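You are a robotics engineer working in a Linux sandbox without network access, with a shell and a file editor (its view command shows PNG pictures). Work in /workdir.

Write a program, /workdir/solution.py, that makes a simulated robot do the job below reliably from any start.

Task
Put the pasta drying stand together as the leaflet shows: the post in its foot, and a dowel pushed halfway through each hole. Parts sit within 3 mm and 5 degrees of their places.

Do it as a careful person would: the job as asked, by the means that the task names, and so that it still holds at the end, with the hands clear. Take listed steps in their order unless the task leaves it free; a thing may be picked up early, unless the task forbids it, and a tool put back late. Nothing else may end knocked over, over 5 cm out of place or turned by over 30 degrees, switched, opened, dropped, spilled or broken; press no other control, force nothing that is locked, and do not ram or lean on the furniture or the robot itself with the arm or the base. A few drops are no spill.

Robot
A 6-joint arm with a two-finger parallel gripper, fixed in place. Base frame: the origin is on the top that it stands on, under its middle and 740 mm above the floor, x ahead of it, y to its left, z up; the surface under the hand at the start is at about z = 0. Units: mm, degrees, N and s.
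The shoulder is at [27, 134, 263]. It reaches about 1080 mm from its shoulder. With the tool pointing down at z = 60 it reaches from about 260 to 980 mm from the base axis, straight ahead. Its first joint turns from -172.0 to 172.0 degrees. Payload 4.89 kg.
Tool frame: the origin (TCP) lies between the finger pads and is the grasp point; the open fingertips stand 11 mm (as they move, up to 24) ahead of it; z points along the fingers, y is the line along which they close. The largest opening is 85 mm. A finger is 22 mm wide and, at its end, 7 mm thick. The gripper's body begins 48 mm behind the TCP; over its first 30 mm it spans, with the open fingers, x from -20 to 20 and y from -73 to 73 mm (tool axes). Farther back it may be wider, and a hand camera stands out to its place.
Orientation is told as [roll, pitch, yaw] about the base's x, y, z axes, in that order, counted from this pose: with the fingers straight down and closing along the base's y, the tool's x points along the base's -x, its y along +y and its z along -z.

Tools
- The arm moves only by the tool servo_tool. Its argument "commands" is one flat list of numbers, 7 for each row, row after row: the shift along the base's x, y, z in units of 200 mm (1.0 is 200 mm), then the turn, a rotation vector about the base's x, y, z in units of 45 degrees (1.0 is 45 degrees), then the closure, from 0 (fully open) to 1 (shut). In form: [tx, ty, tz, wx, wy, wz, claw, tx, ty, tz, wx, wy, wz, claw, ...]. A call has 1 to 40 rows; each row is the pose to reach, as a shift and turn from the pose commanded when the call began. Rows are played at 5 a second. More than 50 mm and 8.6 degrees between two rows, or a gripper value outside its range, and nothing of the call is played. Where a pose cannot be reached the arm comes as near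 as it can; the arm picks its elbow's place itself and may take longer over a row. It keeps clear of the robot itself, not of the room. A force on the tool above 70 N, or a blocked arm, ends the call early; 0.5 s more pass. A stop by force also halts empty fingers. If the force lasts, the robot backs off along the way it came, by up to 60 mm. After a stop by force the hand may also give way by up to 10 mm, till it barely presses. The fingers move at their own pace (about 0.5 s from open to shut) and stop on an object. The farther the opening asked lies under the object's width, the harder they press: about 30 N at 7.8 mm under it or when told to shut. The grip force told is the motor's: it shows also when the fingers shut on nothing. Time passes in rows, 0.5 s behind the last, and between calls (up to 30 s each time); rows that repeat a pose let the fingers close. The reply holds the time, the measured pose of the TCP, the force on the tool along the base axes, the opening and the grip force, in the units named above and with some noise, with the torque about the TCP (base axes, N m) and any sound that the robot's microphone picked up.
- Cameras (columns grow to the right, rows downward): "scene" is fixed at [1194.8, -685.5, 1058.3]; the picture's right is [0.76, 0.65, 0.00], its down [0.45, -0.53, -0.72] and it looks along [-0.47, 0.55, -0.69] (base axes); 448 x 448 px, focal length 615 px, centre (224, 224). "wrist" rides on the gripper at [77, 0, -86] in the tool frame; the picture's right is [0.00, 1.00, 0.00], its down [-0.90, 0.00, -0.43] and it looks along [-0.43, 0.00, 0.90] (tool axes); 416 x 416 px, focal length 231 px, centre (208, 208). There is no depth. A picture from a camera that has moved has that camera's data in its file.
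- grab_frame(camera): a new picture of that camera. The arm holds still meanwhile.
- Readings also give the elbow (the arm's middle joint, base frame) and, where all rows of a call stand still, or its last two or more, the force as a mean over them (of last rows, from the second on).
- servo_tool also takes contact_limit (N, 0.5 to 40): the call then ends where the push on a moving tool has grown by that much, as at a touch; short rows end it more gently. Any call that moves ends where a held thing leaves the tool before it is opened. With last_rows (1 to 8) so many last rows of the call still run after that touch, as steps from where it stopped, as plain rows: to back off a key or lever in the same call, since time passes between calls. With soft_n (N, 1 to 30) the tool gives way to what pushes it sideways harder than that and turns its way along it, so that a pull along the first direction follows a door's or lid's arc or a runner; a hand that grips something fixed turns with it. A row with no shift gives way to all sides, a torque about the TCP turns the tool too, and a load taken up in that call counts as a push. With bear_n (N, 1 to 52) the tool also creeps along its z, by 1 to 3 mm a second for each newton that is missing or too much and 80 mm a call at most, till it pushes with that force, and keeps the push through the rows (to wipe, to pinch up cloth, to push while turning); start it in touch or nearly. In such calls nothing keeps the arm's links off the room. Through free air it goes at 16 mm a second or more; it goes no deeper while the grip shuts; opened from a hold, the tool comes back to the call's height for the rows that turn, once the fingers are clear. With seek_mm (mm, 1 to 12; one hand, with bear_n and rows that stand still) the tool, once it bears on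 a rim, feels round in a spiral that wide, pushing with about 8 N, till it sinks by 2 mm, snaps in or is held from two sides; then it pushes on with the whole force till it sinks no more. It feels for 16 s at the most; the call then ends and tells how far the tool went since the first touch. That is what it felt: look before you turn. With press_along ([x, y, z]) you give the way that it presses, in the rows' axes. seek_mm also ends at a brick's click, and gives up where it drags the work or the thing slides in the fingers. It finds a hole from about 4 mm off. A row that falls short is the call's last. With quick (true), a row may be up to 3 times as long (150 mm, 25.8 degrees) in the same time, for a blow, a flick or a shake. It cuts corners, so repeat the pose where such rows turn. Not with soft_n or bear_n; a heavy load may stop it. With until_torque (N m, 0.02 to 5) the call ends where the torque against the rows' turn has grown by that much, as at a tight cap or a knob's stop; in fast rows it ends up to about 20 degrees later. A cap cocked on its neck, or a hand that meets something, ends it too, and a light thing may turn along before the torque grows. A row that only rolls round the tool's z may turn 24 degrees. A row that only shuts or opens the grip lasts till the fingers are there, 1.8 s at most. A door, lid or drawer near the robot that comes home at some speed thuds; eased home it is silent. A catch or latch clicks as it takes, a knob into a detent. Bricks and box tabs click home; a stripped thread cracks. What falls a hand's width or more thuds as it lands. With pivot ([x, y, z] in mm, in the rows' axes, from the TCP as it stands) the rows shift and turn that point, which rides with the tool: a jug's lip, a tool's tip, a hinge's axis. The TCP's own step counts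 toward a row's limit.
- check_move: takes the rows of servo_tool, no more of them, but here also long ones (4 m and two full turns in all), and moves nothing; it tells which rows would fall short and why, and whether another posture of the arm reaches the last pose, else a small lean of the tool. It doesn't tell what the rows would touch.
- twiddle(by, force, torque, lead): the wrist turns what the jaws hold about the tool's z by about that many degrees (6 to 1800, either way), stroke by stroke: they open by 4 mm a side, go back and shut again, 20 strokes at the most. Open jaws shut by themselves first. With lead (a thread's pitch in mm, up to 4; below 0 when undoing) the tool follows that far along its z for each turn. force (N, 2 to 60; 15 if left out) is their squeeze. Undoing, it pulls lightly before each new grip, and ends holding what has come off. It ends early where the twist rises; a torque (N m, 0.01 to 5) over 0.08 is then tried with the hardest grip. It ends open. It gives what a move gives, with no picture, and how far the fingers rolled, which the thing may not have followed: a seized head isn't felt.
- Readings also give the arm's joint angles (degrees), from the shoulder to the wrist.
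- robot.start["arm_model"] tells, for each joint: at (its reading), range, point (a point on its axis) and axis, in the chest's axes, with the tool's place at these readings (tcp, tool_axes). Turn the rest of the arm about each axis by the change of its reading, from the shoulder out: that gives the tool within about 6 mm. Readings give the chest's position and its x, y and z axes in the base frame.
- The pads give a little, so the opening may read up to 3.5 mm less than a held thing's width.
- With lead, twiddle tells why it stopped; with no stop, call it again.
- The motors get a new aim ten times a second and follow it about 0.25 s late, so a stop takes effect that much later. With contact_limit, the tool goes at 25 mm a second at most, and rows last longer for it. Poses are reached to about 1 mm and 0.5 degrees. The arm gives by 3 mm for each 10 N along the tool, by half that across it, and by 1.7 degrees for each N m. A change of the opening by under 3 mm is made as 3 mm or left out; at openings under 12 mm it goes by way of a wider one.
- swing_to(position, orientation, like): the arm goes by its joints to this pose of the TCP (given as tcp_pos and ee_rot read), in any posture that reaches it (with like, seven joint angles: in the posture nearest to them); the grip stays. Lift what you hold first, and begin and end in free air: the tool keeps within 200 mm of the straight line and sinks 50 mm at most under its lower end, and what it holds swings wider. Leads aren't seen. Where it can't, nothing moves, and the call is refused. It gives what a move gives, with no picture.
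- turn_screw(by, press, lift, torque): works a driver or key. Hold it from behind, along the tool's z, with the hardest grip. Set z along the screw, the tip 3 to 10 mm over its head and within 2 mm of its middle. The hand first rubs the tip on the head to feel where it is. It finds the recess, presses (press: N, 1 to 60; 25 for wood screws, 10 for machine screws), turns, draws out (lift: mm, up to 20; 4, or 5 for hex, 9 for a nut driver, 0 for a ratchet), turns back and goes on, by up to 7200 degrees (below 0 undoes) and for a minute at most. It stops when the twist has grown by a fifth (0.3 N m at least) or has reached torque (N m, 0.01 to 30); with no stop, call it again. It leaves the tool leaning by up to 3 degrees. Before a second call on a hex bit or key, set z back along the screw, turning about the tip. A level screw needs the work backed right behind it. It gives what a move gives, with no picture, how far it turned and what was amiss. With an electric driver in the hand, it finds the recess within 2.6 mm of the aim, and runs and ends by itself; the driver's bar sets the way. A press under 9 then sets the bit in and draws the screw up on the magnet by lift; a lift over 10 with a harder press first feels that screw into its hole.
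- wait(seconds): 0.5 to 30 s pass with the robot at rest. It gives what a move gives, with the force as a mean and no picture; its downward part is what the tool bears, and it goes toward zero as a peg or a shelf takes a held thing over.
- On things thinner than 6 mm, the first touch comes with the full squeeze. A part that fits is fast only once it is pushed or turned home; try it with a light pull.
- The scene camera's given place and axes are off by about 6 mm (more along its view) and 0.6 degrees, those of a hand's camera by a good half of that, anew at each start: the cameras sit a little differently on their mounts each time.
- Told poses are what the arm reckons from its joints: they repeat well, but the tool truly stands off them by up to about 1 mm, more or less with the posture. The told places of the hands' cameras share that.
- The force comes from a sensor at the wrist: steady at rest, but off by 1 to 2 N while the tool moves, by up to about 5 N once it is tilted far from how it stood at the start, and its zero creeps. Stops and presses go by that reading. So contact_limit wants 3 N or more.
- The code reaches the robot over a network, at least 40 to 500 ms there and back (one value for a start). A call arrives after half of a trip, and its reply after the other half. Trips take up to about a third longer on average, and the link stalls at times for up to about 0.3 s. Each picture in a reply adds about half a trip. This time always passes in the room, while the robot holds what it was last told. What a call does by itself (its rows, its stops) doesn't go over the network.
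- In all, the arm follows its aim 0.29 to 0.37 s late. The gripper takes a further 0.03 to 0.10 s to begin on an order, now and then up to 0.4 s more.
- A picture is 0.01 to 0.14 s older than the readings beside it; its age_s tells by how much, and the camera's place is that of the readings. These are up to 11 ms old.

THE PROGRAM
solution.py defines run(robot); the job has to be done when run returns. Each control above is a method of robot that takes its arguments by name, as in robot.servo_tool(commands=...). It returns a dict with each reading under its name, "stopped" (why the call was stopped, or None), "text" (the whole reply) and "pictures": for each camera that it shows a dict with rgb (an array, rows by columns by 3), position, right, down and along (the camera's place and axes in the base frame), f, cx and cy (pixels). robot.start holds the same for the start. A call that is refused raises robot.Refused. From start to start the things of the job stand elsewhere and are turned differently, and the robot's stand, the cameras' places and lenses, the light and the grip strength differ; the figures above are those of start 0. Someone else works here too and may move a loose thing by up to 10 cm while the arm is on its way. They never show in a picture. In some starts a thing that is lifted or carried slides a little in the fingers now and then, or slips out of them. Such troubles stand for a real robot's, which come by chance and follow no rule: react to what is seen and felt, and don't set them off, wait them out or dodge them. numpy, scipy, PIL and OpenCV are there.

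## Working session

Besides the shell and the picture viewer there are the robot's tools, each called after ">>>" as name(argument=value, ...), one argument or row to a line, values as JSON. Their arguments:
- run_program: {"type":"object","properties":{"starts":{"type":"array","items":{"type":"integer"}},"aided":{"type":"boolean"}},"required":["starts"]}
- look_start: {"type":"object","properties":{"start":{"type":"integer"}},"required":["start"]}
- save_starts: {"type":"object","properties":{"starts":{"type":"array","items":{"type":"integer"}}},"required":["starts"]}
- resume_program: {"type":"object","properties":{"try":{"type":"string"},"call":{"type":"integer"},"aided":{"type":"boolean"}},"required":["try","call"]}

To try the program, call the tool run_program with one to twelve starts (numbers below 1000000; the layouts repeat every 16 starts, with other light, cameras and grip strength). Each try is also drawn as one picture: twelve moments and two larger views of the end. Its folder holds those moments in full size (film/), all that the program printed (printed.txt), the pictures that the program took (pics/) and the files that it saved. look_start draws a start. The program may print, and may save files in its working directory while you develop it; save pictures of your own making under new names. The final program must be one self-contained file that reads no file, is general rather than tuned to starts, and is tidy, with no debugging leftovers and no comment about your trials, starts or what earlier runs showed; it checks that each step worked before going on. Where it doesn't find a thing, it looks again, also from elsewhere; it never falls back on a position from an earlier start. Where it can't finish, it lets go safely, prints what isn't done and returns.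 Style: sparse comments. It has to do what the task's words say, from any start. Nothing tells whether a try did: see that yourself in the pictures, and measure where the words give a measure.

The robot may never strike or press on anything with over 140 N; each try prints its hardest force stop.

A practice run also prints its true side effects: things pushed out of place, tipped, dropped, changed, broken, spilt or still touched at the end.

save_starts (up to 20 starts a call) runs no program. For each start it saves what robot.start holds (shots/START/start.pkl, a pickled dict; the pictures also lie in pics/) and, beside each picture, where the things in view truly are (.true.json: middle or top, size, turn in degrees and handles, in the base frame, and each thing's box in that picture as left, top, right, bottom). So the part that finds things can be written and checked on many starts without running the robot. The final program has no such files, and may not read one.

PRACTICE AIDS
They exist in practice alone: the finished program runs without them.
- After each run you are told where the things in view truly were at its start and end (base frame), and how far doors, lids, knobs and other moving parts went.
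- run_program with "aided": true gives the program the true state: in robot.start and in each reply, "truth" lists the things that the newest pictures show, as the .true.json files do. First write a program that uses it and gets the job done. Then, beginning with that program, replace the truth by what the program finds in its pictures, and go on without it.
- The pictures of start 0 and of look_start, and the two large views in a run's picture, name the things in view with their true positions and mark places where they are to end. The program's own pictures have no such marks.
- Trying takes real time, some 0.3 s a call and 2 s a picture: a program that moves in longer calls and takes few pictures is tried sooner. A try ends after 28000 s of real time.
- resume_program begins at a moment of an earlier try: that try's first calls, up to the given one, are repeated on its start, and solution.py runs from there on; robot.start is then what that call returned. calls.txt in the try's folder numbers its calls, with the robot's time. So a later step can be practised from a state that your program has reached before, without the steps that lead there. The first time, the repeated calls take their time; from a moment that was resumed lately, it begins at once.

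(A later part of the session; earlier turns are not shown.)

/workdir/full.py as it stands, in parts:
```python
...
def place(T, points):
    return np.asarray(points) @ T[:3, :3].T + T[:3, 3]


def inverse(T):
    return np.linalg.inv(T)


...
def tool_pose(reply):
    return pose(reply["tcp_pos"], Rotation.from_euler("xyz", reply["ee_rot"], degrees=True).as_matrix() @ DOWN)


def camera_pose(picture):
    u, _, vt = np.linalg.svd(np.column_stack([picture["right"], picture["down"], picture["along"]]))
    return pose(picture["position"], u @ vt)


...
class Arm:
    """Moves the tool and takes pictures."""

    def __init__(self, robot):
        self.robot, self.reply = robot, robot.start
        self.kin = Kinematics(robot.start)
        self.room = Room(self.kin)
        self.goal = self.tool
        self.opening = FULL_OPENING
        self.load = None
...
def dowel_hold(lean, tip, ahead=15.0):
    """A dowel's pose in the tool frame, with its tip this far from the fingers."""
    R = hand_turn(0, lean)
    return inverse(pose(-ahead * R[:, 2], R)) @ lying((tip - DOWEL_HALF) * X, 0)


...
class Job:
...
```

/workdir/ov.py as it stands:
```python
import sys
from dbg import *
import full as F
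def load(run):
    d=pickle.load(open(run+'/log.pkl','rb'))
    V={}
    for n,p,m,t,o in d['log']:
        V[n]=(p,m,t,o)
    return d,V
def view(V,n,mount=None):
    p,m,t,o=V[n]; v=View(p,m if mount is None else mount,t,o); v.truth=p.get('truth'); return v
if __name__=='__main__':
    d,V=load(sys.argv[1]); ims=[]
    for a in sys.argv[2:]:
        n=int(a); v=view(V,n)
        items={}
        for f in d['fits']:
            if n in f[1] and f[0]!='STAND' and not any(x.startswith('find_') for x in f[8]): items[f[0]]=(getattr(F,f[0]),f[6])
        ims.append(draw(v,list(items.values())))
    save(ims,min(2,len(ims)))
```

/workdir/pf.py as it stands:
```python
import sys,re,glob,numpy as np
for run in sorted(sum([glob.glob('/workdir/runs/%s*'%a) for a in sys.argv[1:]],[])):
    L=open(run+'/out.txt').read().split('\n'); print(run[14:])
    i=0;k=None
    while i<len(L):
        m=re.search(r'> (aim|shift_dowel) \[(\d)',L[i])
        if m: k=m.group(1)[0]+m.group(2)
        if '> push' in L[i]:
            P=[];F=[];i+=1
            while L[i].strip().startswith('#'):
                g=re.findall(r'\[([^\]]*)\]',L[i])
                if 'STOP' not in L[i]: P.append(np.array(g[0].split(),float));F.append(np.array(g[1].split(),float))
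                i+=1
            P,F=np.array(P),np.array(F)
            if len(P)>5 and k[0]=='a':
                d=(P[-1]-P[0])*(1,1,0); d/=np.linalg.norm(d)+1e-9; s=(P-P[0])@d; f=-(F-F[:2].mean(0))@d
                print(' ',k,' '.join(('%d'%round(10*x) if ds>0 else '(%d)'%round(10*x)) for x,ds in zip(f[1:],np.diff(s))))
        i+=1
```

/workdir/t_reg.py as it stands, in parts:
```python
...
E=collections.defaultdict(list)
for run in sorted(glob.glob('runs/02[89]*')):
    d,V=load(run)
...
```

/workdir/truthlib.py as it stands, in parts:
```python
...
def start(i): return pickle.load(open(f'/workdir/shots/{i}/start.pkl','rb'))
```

```bash
cd /workdir; python summ.py 030; python pf.py 030 | cut -c1-120 | awk 'length>12' | head -34; grep -E '> (aim|push|check_stand)|fit (HELD|SEATED)' runs/030_start120/out.txt | head -24 | cut -c1-180
```

```text
030_start119 moved {'round foot': 3} dowels 1.0 1.0 1.0 2.2 1.0 2.2 post 0 {'lower_post': 1, 'wriggle': 0, 'aim': 8, 'shift_dowel': 14, 'straighten': 0, 'let_go': 2}
030_start120 moved {'round foot': 37} dowels 0.0 1.0 0.0 post 0 {'lower_post': 5, 'wriggle': 9, 'aim': 64, 'shift_dowel': 3, 'straighten': 0, 'let_go': 9}
030_start122 moved {'leaflet': 21} dowels 1.4 1.4 0.0 3.0 2.0 1.4 post 0 {'lower_post': 1, 'wriggle': 0, 'aim': 6, 'shift_dowel': 4, 'straighten': 0, 'let_go': 1}
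030_start130 moved {'round foot': 21} dowels 1.4 0.0 1.0 2.2 1.0 2.2 post 0 {'lower_post': 1, 'wriggle': 1, 'aim': 9, 'shift_dowel': 9, 'straighten': 0, 'let_go': 1}
  a0 1 3 8 12 8 10 9 (1)
  a1 (0) 5 5 3 0 -3 -1 (-2)
  a2 (-1) 0 1 -1 3 1 -1 1 2 0 (-2)
  a3 (0) 0 3 1 -1 2 0 2 1 -2 1 1 1 (-4)
  a4 (0) 0 3 3 1 0 0 2 -2 1 1 2 9 (-3)
  a5 (1) -1 -2 -1 -1 1 -2 -2 -2 -1 0 -3 -3 (-6)
  a0 (2) 8 2 7 4 4 7 3 3 -1 7 3 2 (8)
  a1 (0) 3 1 4 -2 7 -1 3 1 -5 -8 37 39 43 (7)
  a2 (0) 1 9 8 4 5 2 1 4 4 44 39 47 15 6 (1)
  a0 -2 6 0 1 -1 1 4 1 7 3 1 -6 3 (0)
  a1 -1 -2 5 5 2 1 -3 -3 5 -2 2 -1 2 (-2)
  a2 (0) 4 1 6 5 1 -1 -1 -1 4 1 1 1 (-5)
  a3 -1 -1 -1 6 9 11 9 7 10 15 16 9 8 14 (-2)
  a4 (0) -1 -2 0 3 -4 -1 -1 4 0 -1 4 4 (-6)
  a5 (0) -6 -8 -5 -6 -8 -1 -6 -3 -3 -2 -11 0 (-10)
  a0 -2 -2 -1 -6 -4 -4 1 (-7)
  a1 (0) -6 -4 -12 -6 0 -1 (-8)
  a2 (0) -2 -4 2 -4 -1 1 -6 2 1 (-8)
  a3 2 0 1 3 1 -2 1 (-16)
  a4 0 2 1 8 10 8 5 (-8)
  a5 (0) -6 -6 -4 1 -1 -1 -4 -4 0 -2 -2 -4 (-12)
  > check_stand [0, 3] #157 534s
    fit SEATED_POST [160, 162] share 0.87 moved [-0.3 -0.1  0.3] [-0.1  0.1 -4.4] ERR [ 0.3 -0.9 -0.2] yaw 88.1/45.7 true -92.0 tilt 0.2 true 0
    > aim [0, 0, 0] #174 571s
        fit HELD_DOWEL [178] share 0.94 moved [ 0.1 -0.1 -0. ] [-0.1 -1.3  0. ] ERR [-0.2  0.5 -1. ] yaw -91.8/88.4 true 88.0 tilt 90.7 true 15
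      fit SEATED_POST [178] share 0.00 moved [0. 0. 0.] [0. 0. 0.] ERR [ 0.3 -0.9 -0.2] yaw 88.1/45.7 true -92.0 tilt 0.2 true 0
    > check_stand [0] #178 596s
      fit SEATED_POST [181] share 0.50 moved [-0.1  0.1  0. ] [-0.4  0.1 -2.9] ERR [-0.   0.2 -0.5] yaw 85.2/76.6 true -92.0 tilt 0.4 true 0
    > aim [0, 0, 0] #181 602s
        fit HELD_DOWEL [183] share 0.86 moved [ 0.1  0.1 -0. ] [0. 0. 0.] ERR [-0.6  0.1 -0.6] yaw -97.3/85.3 true 85.0 tilt 92.2 true 15
      fit SEATED_POST [183] share 0.00 moved [-0.  0.  0.] [0. 0. 0.] ERR [-0.   0.2 -0.5] yaw 85.2/76.6 true -92.0 tilt 0.4 true 0
    > check_stand [0] #183 608s
      fit SEATED_POST [186] share 0.72 moved [0.  0.2 0.1] [-0.5 -0.1 -3.4] ERR [ 0.1  0.6 -0.4] yaw 81.8/95.0 true -92.0 tilt 0.5 true 0
    > aim [0, 0, 0] #186 614s
        fit HELD_DOWEL [188] share 0.86 moved [-0.   0.1  0. ] [0.1 0.3 0. ] ERR [-1.  -0.1 -1.1] yaw -98.3/81.6 true 82.0 tilt 92.4 true 15
      fit SEATED_POST [188] share 0.00 moved [ 0. -0.  0.] [0. 0. 0.] ERR [ 0.1  0.6 -0.4] yaw 81.8/95.0 true -92.0 tilt 0.5 true 0
    > check_stand [0] #188 620s
      fit SEATED_POST [191] share 0.77 moved [ 0.1  0.2 -0. ] [-0.3  0.2  6.3] ERR [ 0.5 -0.2 -0.5] yaw 88.2/60.5 true -92.0 tilt 0.3 true 0
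    > aim [0, 0, 0] #191 626s
        fit HELD_DOWEL [193] share 0.98 moved [ 0.1 -0.2 -0. ] [-0.1 -0.4 -0. ] ERR [ 0.1 -0.1 -1.4] yaw -104.3/88.5 true 88.0 tilt 91.7 true 15
      fit SEATED_POST [193] share 0.00 moved [-0.  0. -0.] [0. 0. 0.] ERR [ 0.5 -0.2 -0.5] yaw 88.2/60.5 true -92.0 tilt 0.3 true 0
    > check_stand [0] #193 631s
      fit SEATED_POST [196] share 0.61 moved [-0.1  0.1 -0. ] [-0.3  0.  -3. ] ERR [ 0.   0.2 -0.5] yaw 85.2/82.9 true -92.0 tilt 0.3 true 0
    > aim [0, 0, 0] #196 638s
        fit HELD_DOWEL [198] share 0.84 moved [ 0.1  0.1 -0. ] [0. 0. 0.] ERR [-0.2  0.  -0.5] yaw -90.0/85.1 true 85.0 tilt 92.3 true 16
```

```bash
cd /workdir && python ov.py runs/030_start120 178 181 160 162; grep -A400 '> finish' runs/030_start122/out.txt | grep -E '= \{|check_stand|shift_d|STAND' | cut -c1-200
```

```text
  > check_stand [1, 1] #280 801s
    fit STAND [283, 286] share 0.86 moved [ 0.1 -1.2  0.2] [ 0.1 -0.   0. ] ERR [-0.6 -1.4 -0.3] yaw 7.0/-30.9 true -173.0 tilt 0.1 true 0
    = {0: -1.0, 1: -0.5, 2: 0.8, 3: 0.2, 4: 1.2, 5: 0.0}
    = {0: -1.0, 1: -0.5, 2: 0.8, 3: 0.2, 4: 1.2, 5: 0.0}
    = {0: -1.0, 1: -0.5, 2: 1.2, 3: 0.2, 4: 1.2, 5: 0.0}
    = {0: -1.0, 1: -0.5, 2: 1.2, 3: 0.0, 4: 1.2, 5: 0.0}
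    = {0: -1.0, 1: -0.5, 2: 1.2, 3: 0.0, 4: -4.2, 5: 0.0}
    = {0: -1.0, 1: -0.5, 2: 1.2, 3: 0.0, 4: -4.2, 5: -0.2}
      > check_stand [4] #286 814s
        fit STAND [289] share 0.86 moved [ 0.1 -0.9 -0. ] [ 0.1 -0.   0.1] ERR [-0.5 -0.8 -0.5] yaw 7.1/50.5 true -173.0 tilt 0.2 true 0
        = {0: -1.0, 1: -0.5, 2: 1.2, 3: 0.0, 4: -6.2, 5: -0.2}
    > shift_dowel [4] #289 818s
      > check_stand [4] #299 849s
        fit STAND [302] share 0.80 moved [-0.1 -1.2 -0. ] [ 0.1 -0.  -0.2] ERR [-0.8 -1.4 -0.5] yaw 6.9/69.4 true -173.0 tilt 0.3 true 0
        = {0: -1.0, 1: -0.5, 2: 1.2, 3: 0.0, 4: 2.0, 5: -0.2}
    > shift_dowel [4] #302 854s
      > check_stand [4] #312 886s
        fit STAND [315] share 0.90 moved [-0.1 -1.4  0. ] [ 0.  -0.   0.1] ERR [-0.8 -1.6 -0.5] yaw 6.9/-133.4 true -173.0 tilt 0.3 true 0
        = {0: -1.0, 1: -0.5, 2: 1.2, 3: 0.0, 4: -1.8, 5: -0.2}
    > shift_dowel [4] #315 892s
      > check_stand [4] #326 927s
        fit STAND [329] share 0.84 moved [-0.  -1.1 -0. ] [ 0.1 -0.  -0.1] ERR [-0.  -1.  -0.5] yaw 6.8/78.3 true -173.0 tilt 0.3 true 0
        = {0: -1.0, 1: -0.5, 2: 1.2, 3: 0.0, 4: 0.5, 5: -0.2}
  > check_stand [1, 1] #329 932s
    fit STAND [332, 334] share 0.85 moved [ 0.  -0.9  0.1] [ 0.  -0.1 -0. ] ERR [ 0.4 -1.3 -0.4] yaw 6.8/80.7 true -173.0 tilt 0.0 true 0
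    = {0: -0.8, 1: -0.5, 2: 1.2, 3: 0.0, 4: 0.5, 5: -0.2}
    = {0: -0.8, 1: -0.2, 2: 1.2, 3: 0.0, 4: 0.5, 5: -0.2}
    = {0: -0.8, 1: -0.2, 2: 1.0, 3: 0.0, 4: 0.5, 5: -0.2}
    = {0: -0.8, 1: -0.2, 2: 1.0, 3: 1.8, 4: 0.5, 5: -0.2}
    = {0: -0.8, 1: -0.2, 2: 1.0, 3: 1.8, 4: 0.0, 5: -0.2}
    = {0: -0.8, 1: -0.2, 2: 1.0, 3: 1.8, 4: 0.0, 5: -0.2}
      > check_stand [3] #334 941s
        fit STAND [337] share 0.88 moved [ 0.1 -1.1  0. ] [ 0.  0. -0.] ERR [ 0.7 -1.4 -0.5] yaw 6.8/-0.7 true -173.0 tilt 0.1 true 0
        = {0: -0.8, 1: -0.2, 2: 1.0, 3: 1.5, 4: 0.0, 5: -0.2}
    > shift_dowel [3] #337 945s
      > check_stand [3] #347 974s
        fit STAND [350] share 0.91 moved [-0.2 -1.3  0. ] [ 0.  -0.   0.1] ERR [-1.7 -0.8 -0.5] yaw 6.9/-120.2 true -173.0 tilt 0.2 true 0
        = {0: -0.8, 1: -0.2, 2: 1.0, 3: -0.2, 4: 0.0, 5: -0.2}
  > check_stand [1, 1] #350 980s
    fit STAND [353, 356] share 0.85 moved [-0.1 -1.3  0.2] [ 0.  -0.   0.1] ERR [-0.9 -1.1 -0.2] yaw 6.9/-92.4 true -173.0 tilt 0.0 true 0
    = {0: -0.8, 1: -0.2, 2: 1.0, 3: -0.2, 4: 0.0, 5: -0.2}
    = {0: -0.8, 1: 0.0, 2: 1.0, 3: -0.2, 4: 0.0, 5: -0.2}
    = {0: -0.8, 1: 0.0, 2: 1.2, 3: -0.2, 4: 0.0, 5: -0.2}
    = {0: -0.8, 1: 0.0, 2: 1.2, 3: -0.8, 4: 0.0, 5: -0.2}
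    = {0: -0.8, 1: 0.0, 2: 1.2, 3: -0.8, 4: -0.2, 5: -0.2}
    = {0: -0.8, 1: 0.0, 2: 1.2, 3: -0.8, 4: -0.2, 5: -0.8}
```

View /workdir/view/a.png

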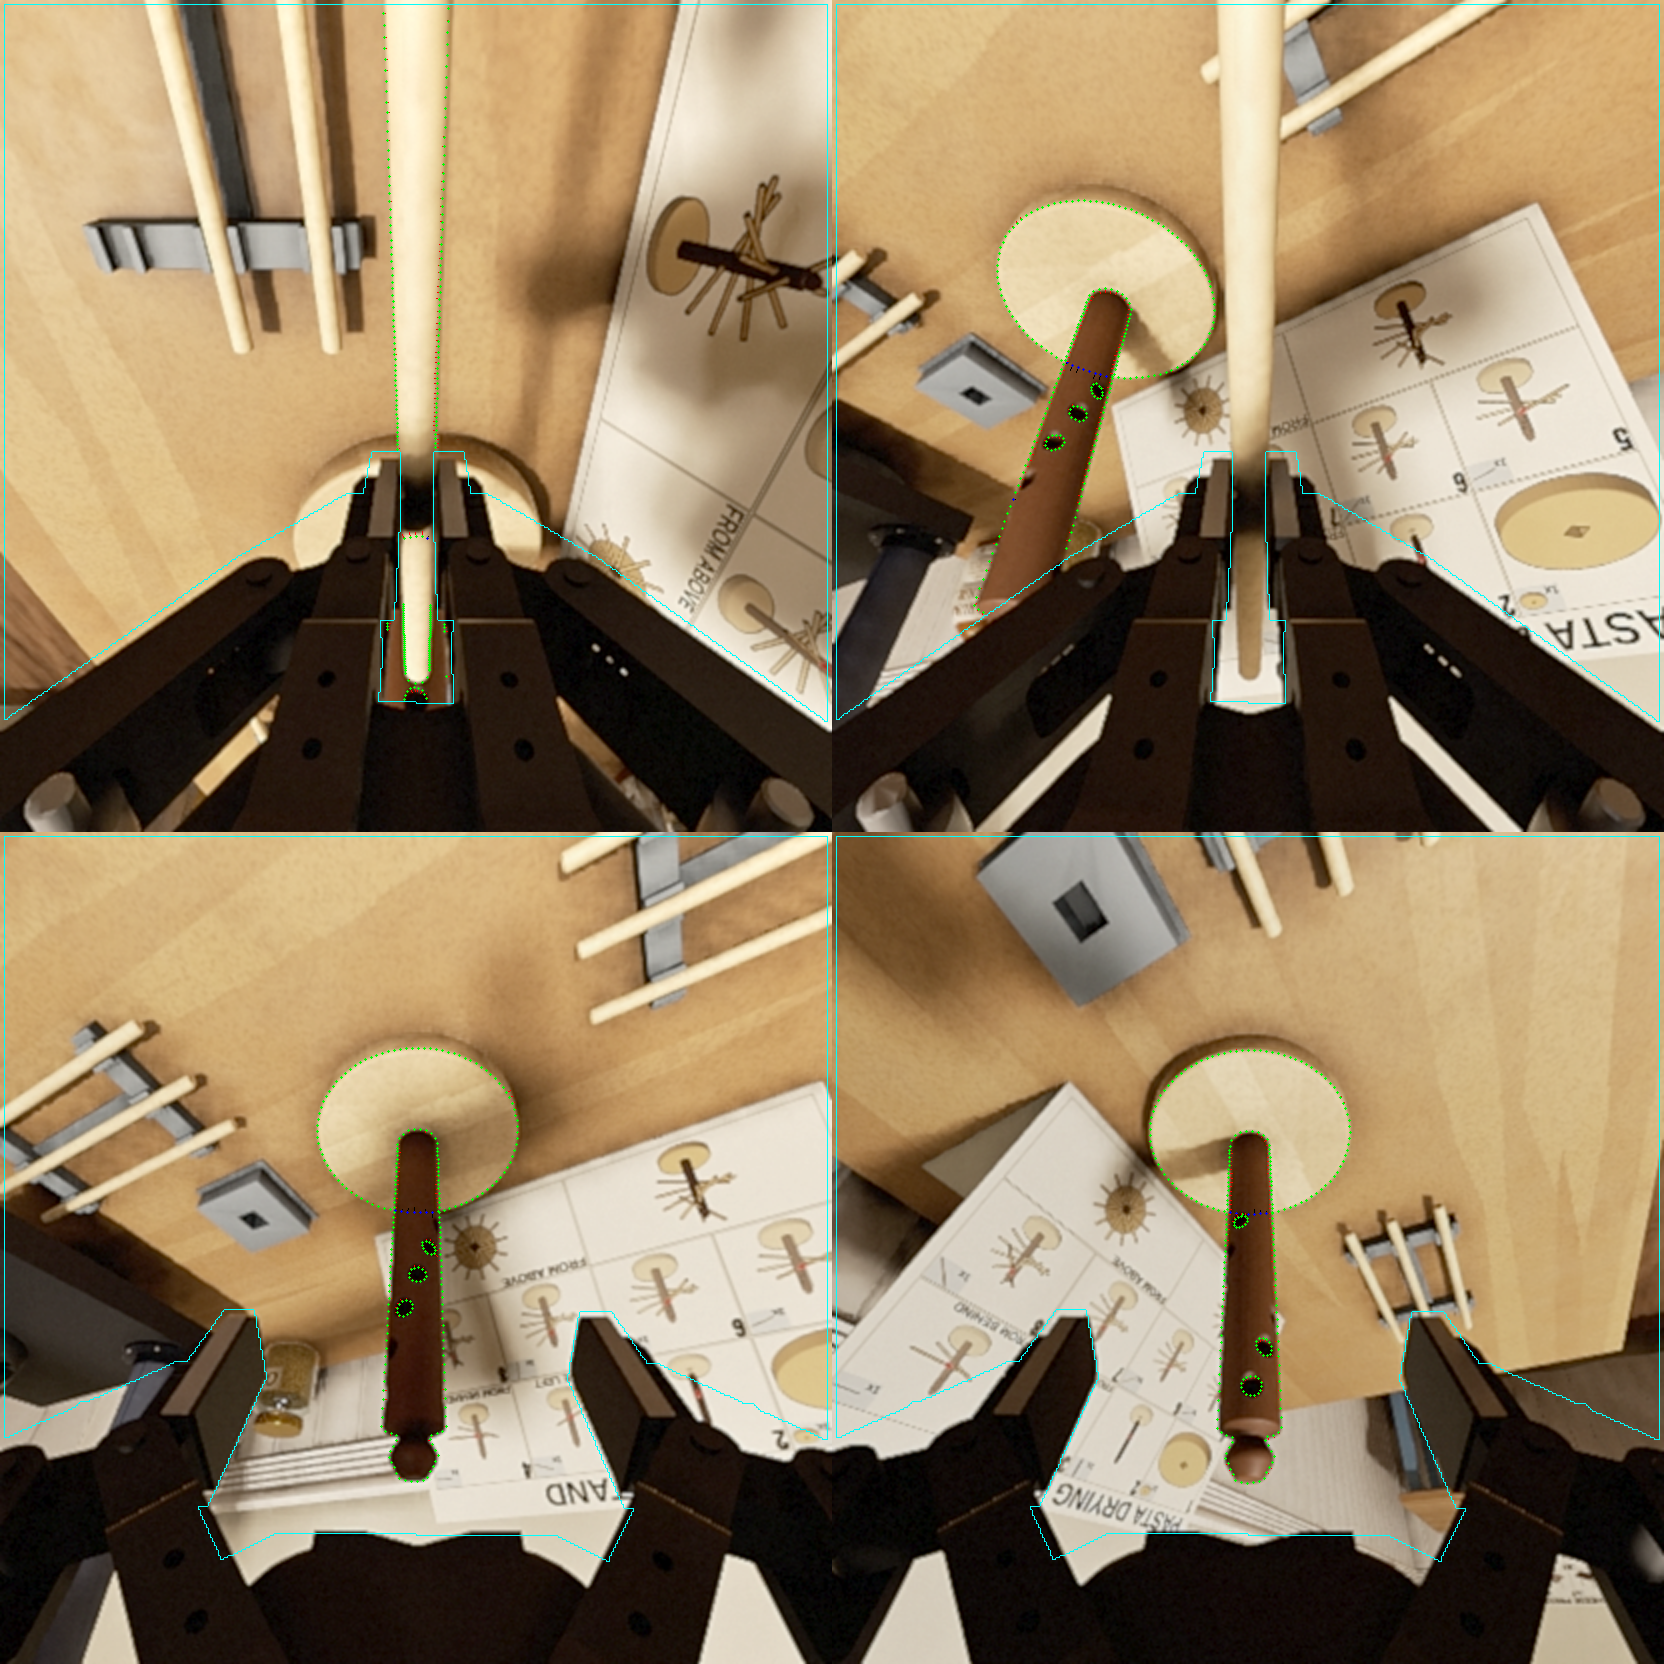

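```bash
cd /workdir && cat > t_mnt.py <<'EOF'
from ov import *
import glob
M={}
for f in glob.glob('shots/*/start.pkl'):
    s=pickle.load(open(f,'rb')); M[int(f.split('/')[1])]=(inverse(tool_pose(s))@camera_pose(s['pictures']['wrist']),s['pictures']['wrist']['f'])
for run in glob.glob('runs/02[89]*')+glob.glob('runs/03*'):
    d,V=load(run); p,m,t,o=V[max(V)]; M[int(run.split('start')[1])]=(m,p['f'])
rows=[]
for k,(m,f) in M.items():
    e=m[:3,3]; ang=lambda p:np.degrees(np.arctan2(e[0]-p[0],p[2]-e[2]))
    w=[ang((18,0,-55))-ang(place(dowel_hold(l,t),130*Z-5*X)) for l,t,_ in Job.GRIPS]
    rows.append((w[0],k,e,np.degrees(np.arcsin(-m[0,2])),f,w))
for r in sorted(rows,key=lambda r:r[0]): print(r[1],r[2].round(0),'%.0f %.0f'%r[3:5],np.round(r[5],1),end=' | ' if rows.index(r)%2 else '\n') if 0 else print(r[1],r[2].round(0),'%.0f %.0f'%r[3:5],np.round(r[5],1))
EOF
python t_mnt.py | awk 'NR<=12 || NR%5==0'
```

```text
120 [ 77.   0. -93.] 25 231 [3.7 2.5 1.7]
130 [ 77.   1. -89.] 25 231 [5.8 4.5 3.6]
106 [ 77.  -0. -89.] 26 231 [6.  4.7 3.8]
14 [ 76.  -0. -87.] 25 231 [7.1 5.7 4.7]
30 [ 76.   0. -87.] 25 231 [7.1 5.8 4.8]
13 [ 76.  -0. -87.] 25 231 [7.1 5.8 4.8]
35 [ 76.   0. -87.] 26 231 [7.2 5.8 4.8]
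31 [ 76.  -0. -86.] 26 231 [7.2 5.8 4.8]
3 [ 76.  -1. -87.] 25 231 [7.2 5.8 4.8]
8 [ 76.   1. -87.] 25 231 [7.3 5.9 4.9]
17 [ 76.   1. -86.] 26 231 [7.3 5.9 4.9]
26 [ 77.  -0. -87.] 25 231 [7.3 5.9 4.9]
29 [ 76.  -0. -86.] 25 231 [7.3 6.  5. ]
4 [ 76.  -1. -86.] 25 231 [7.4 6.  5. ]
10 [ 76.  -0. -86.] 25 231 [7.5 6.2 5.1]
5 [ 77.  -1. -87.] 26 231 [7.6 6.3 5.2]
20 [ 77.  -1. -86.] 26 231 [7.7 6.4 5.3]
103 [ 78.  -2. -86.] 26 231 [8.  6.6 5.6]
110 [ 72.  -3. -82.] 25 231 [8.8 7.4 6.3]
```

```bash
cd /workdir && cat > t_aim3.py <<'EOF'
from ov import *
import glob
np.set_printoptions(precision=1,suppress=True,linewidth=220,formatter={'float':lambda x:'%4.1f'%x})
A=[]
for run in sorted(glob.glob('runs/02[89]*')+glob.glob('runs/03*')):
    d,V=load(run); out=[]; last=None
    for f in d['fits']:
        if f[0]=='SEATED_POST' and f[8][0]=='aim':
            if f[7]>.5 and last=='check':
                m=(inverse(f[3])@f[6]@inverse(f[2])@f[3]); h=place(m,(0,0,165))-(0,0,165); out.append('%.1f,%.1f'%tuple(h[1:])); A.append(h[1:])
            last='aim'
        elif f[0]=='SEATED_POST': last='check'
    print(run[5:],' '.join(out))
A=np.array(A); print(A.mean(0),A.std(0),np.mean(np.linalg.norm(A,axis=1)>1.7))
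EOF
python t_aim3.py; grep -E '> (aim|push)|fit SEATED.*' runs/030_start130/out.txt | grep -A2 '> aim' | cut -c1-140 | grep -v '^--'
```

```text
028_start80 0.6,0.2 0.5,0.9 0.9,1.3 0.8,1.1 -0.5,1.1 -0.4,0.7
028_start87 1.1,1.0 0.6,0.9 -0.1,0.5 -0.0,0.9 0.0,0.5
028_start90 -0.3,-0.4 0.6,0.7 0.3,0.6 0.2,0.3 -0.1,0.2 -1.5,0.8
028_start98 -0.1,1.1 0.0,0.3 0.7,1.1 -0.4,0.6
029_start103 -1.5,0.1
029_start106 -1.2,0.4 0.6,2.7 -0.6,0.9 -1.3,1.5 1.0,0.4
029_start110 -0.6,0.2 -0.7,0.7 -1.2,1.0 -1.1,0.6 -0.7,0.1 -0.5,1.4
029_start114 0.1,1.5 0.1,0.7
030_start119 0.7,0.3 0.3,0.9 1.0,1.6 -0.4,0.1 -1.3,-0.3 0.3,0.3
030_start120 
030_start122 0.1,0.3 0.3,0.9 -0.4,0.7 0.4,0.8 0.1,1.2 -1.1,1.3
030_start130 -0.2,0.8 1.0,0.6 0.0,0.2
[-0.1  0.7] [ 0.7  0.5] 0.08
    > aim [0, 180, 0] #75 228s
      fit SEATED_POST [77] share 0.00 moved [-0.  0.  0.] [0. 0. 0.] ERR [ 0.3 -0.6 -0.2] yaw -1.4/89.5 true 179.0 tilt 0.2 true 0
    > push [0, -24, 30] #78 239s
    > aim [1, 180, 0] #122 333s
      fit SEATED_POST [124] share 0.96 moved [0.  0.  0.8] [0.1 0.  0. ] ERR [ 1.3 -0.4  0.3] yaw -1.5/135.3 true 179.0 tilt 0.5 true 0
    > push [0, -24, 30] #125 343s
    > aim [2, 180, 0] #169 446s
      fit SEATED_POST [171] share 0.81 moved [0.  0.4 0.6] [-0.2  0.   0. ] ERR [ 1.  -0.7  0.1] yaw -1.6/-146.0 true 178.0 tilt 0.2 true 0
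    > push [0, -24, 85] #172 458s
    > aim [3, 180, 0] #216 566s
      fit SEATED_POST [218] share 0.00 moved [-0. -0.  0.] [0. 0. 0.] ERR [ 1.2 -0.5 -0.5] yaw -1.4/-21.9 true 178.0 tilt 0.4 true 0
    > push [0, -24, 30] #219 577s
    > aim [4, 0, 0] #275 713s
      fit SEATED_POST [281] share 0.00 moved [-0. -0.  0.] [0. 0. 0.] ERR [ 1.5  0.  -0.5] yaw -1.6/-179.4 true 178.0 tilt 0.2 true 0
    > push [0, -24, 30] #282 767s
    > aim [4, 0, 0] #291 790s
      fit SEATED_POST [293] share 0.00 moved [-0.  0.  0.] [0. 0. 0.] ERR [ 0.8  1.2 -0.5] yaw -1.6/131.0 true 178.0 tilt 0.6 true 0
      fit SEATED_POST [296] share 0.79 moved [-0.3  0.1  0.1] [-0.4 -0.4  0. ] ERR [ 0.4  0.7 -0.4] yaw -1.6/136.1 true 178.0 tilt 0.5 true 
    > aim [4, 0, 0] #296 804s
      fit SEATED_POST [298] share 0.00 moved [0. 0. 0.] [0. 0. 0.] ERR [ 0.7  1.4 -0.4] yaw -1.6/133.5 true 178.0 tilt 0.5 true 0
      fit SEATED_POST [301] share 0.83 moved [-0.2  0.2  0. ] [-0.5 -0.4  0. ] ERR [ 0.7  1.1 -0.5] yaw -1.5/131.2 true 178.0 tilt 0.6 true 
    > aim [4, 0, 0] #301 818s
      fit SEATED_POST [303] share 0.00 moved [0. 0. 0.] [0. 0. 0.] ERR [ 1.   1.6 -0.5] yaw -1.6/130.5 true 178.0 tilt 0.6 true 0
    > push [0, -24, 30] #304 827s
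    > aim [5, 0, 0] #365 990s
      fit SEATED_POST [369] share 0.89 moved [0.  0.  0.2] [-0.  0. -0.] ERR [ 1.3 -0.6 -0.2] yaw -1.9/-168.2 true 178.0 tilt 0.2 true 0
    > push [0, -24, 130.0] #370 1016s
```

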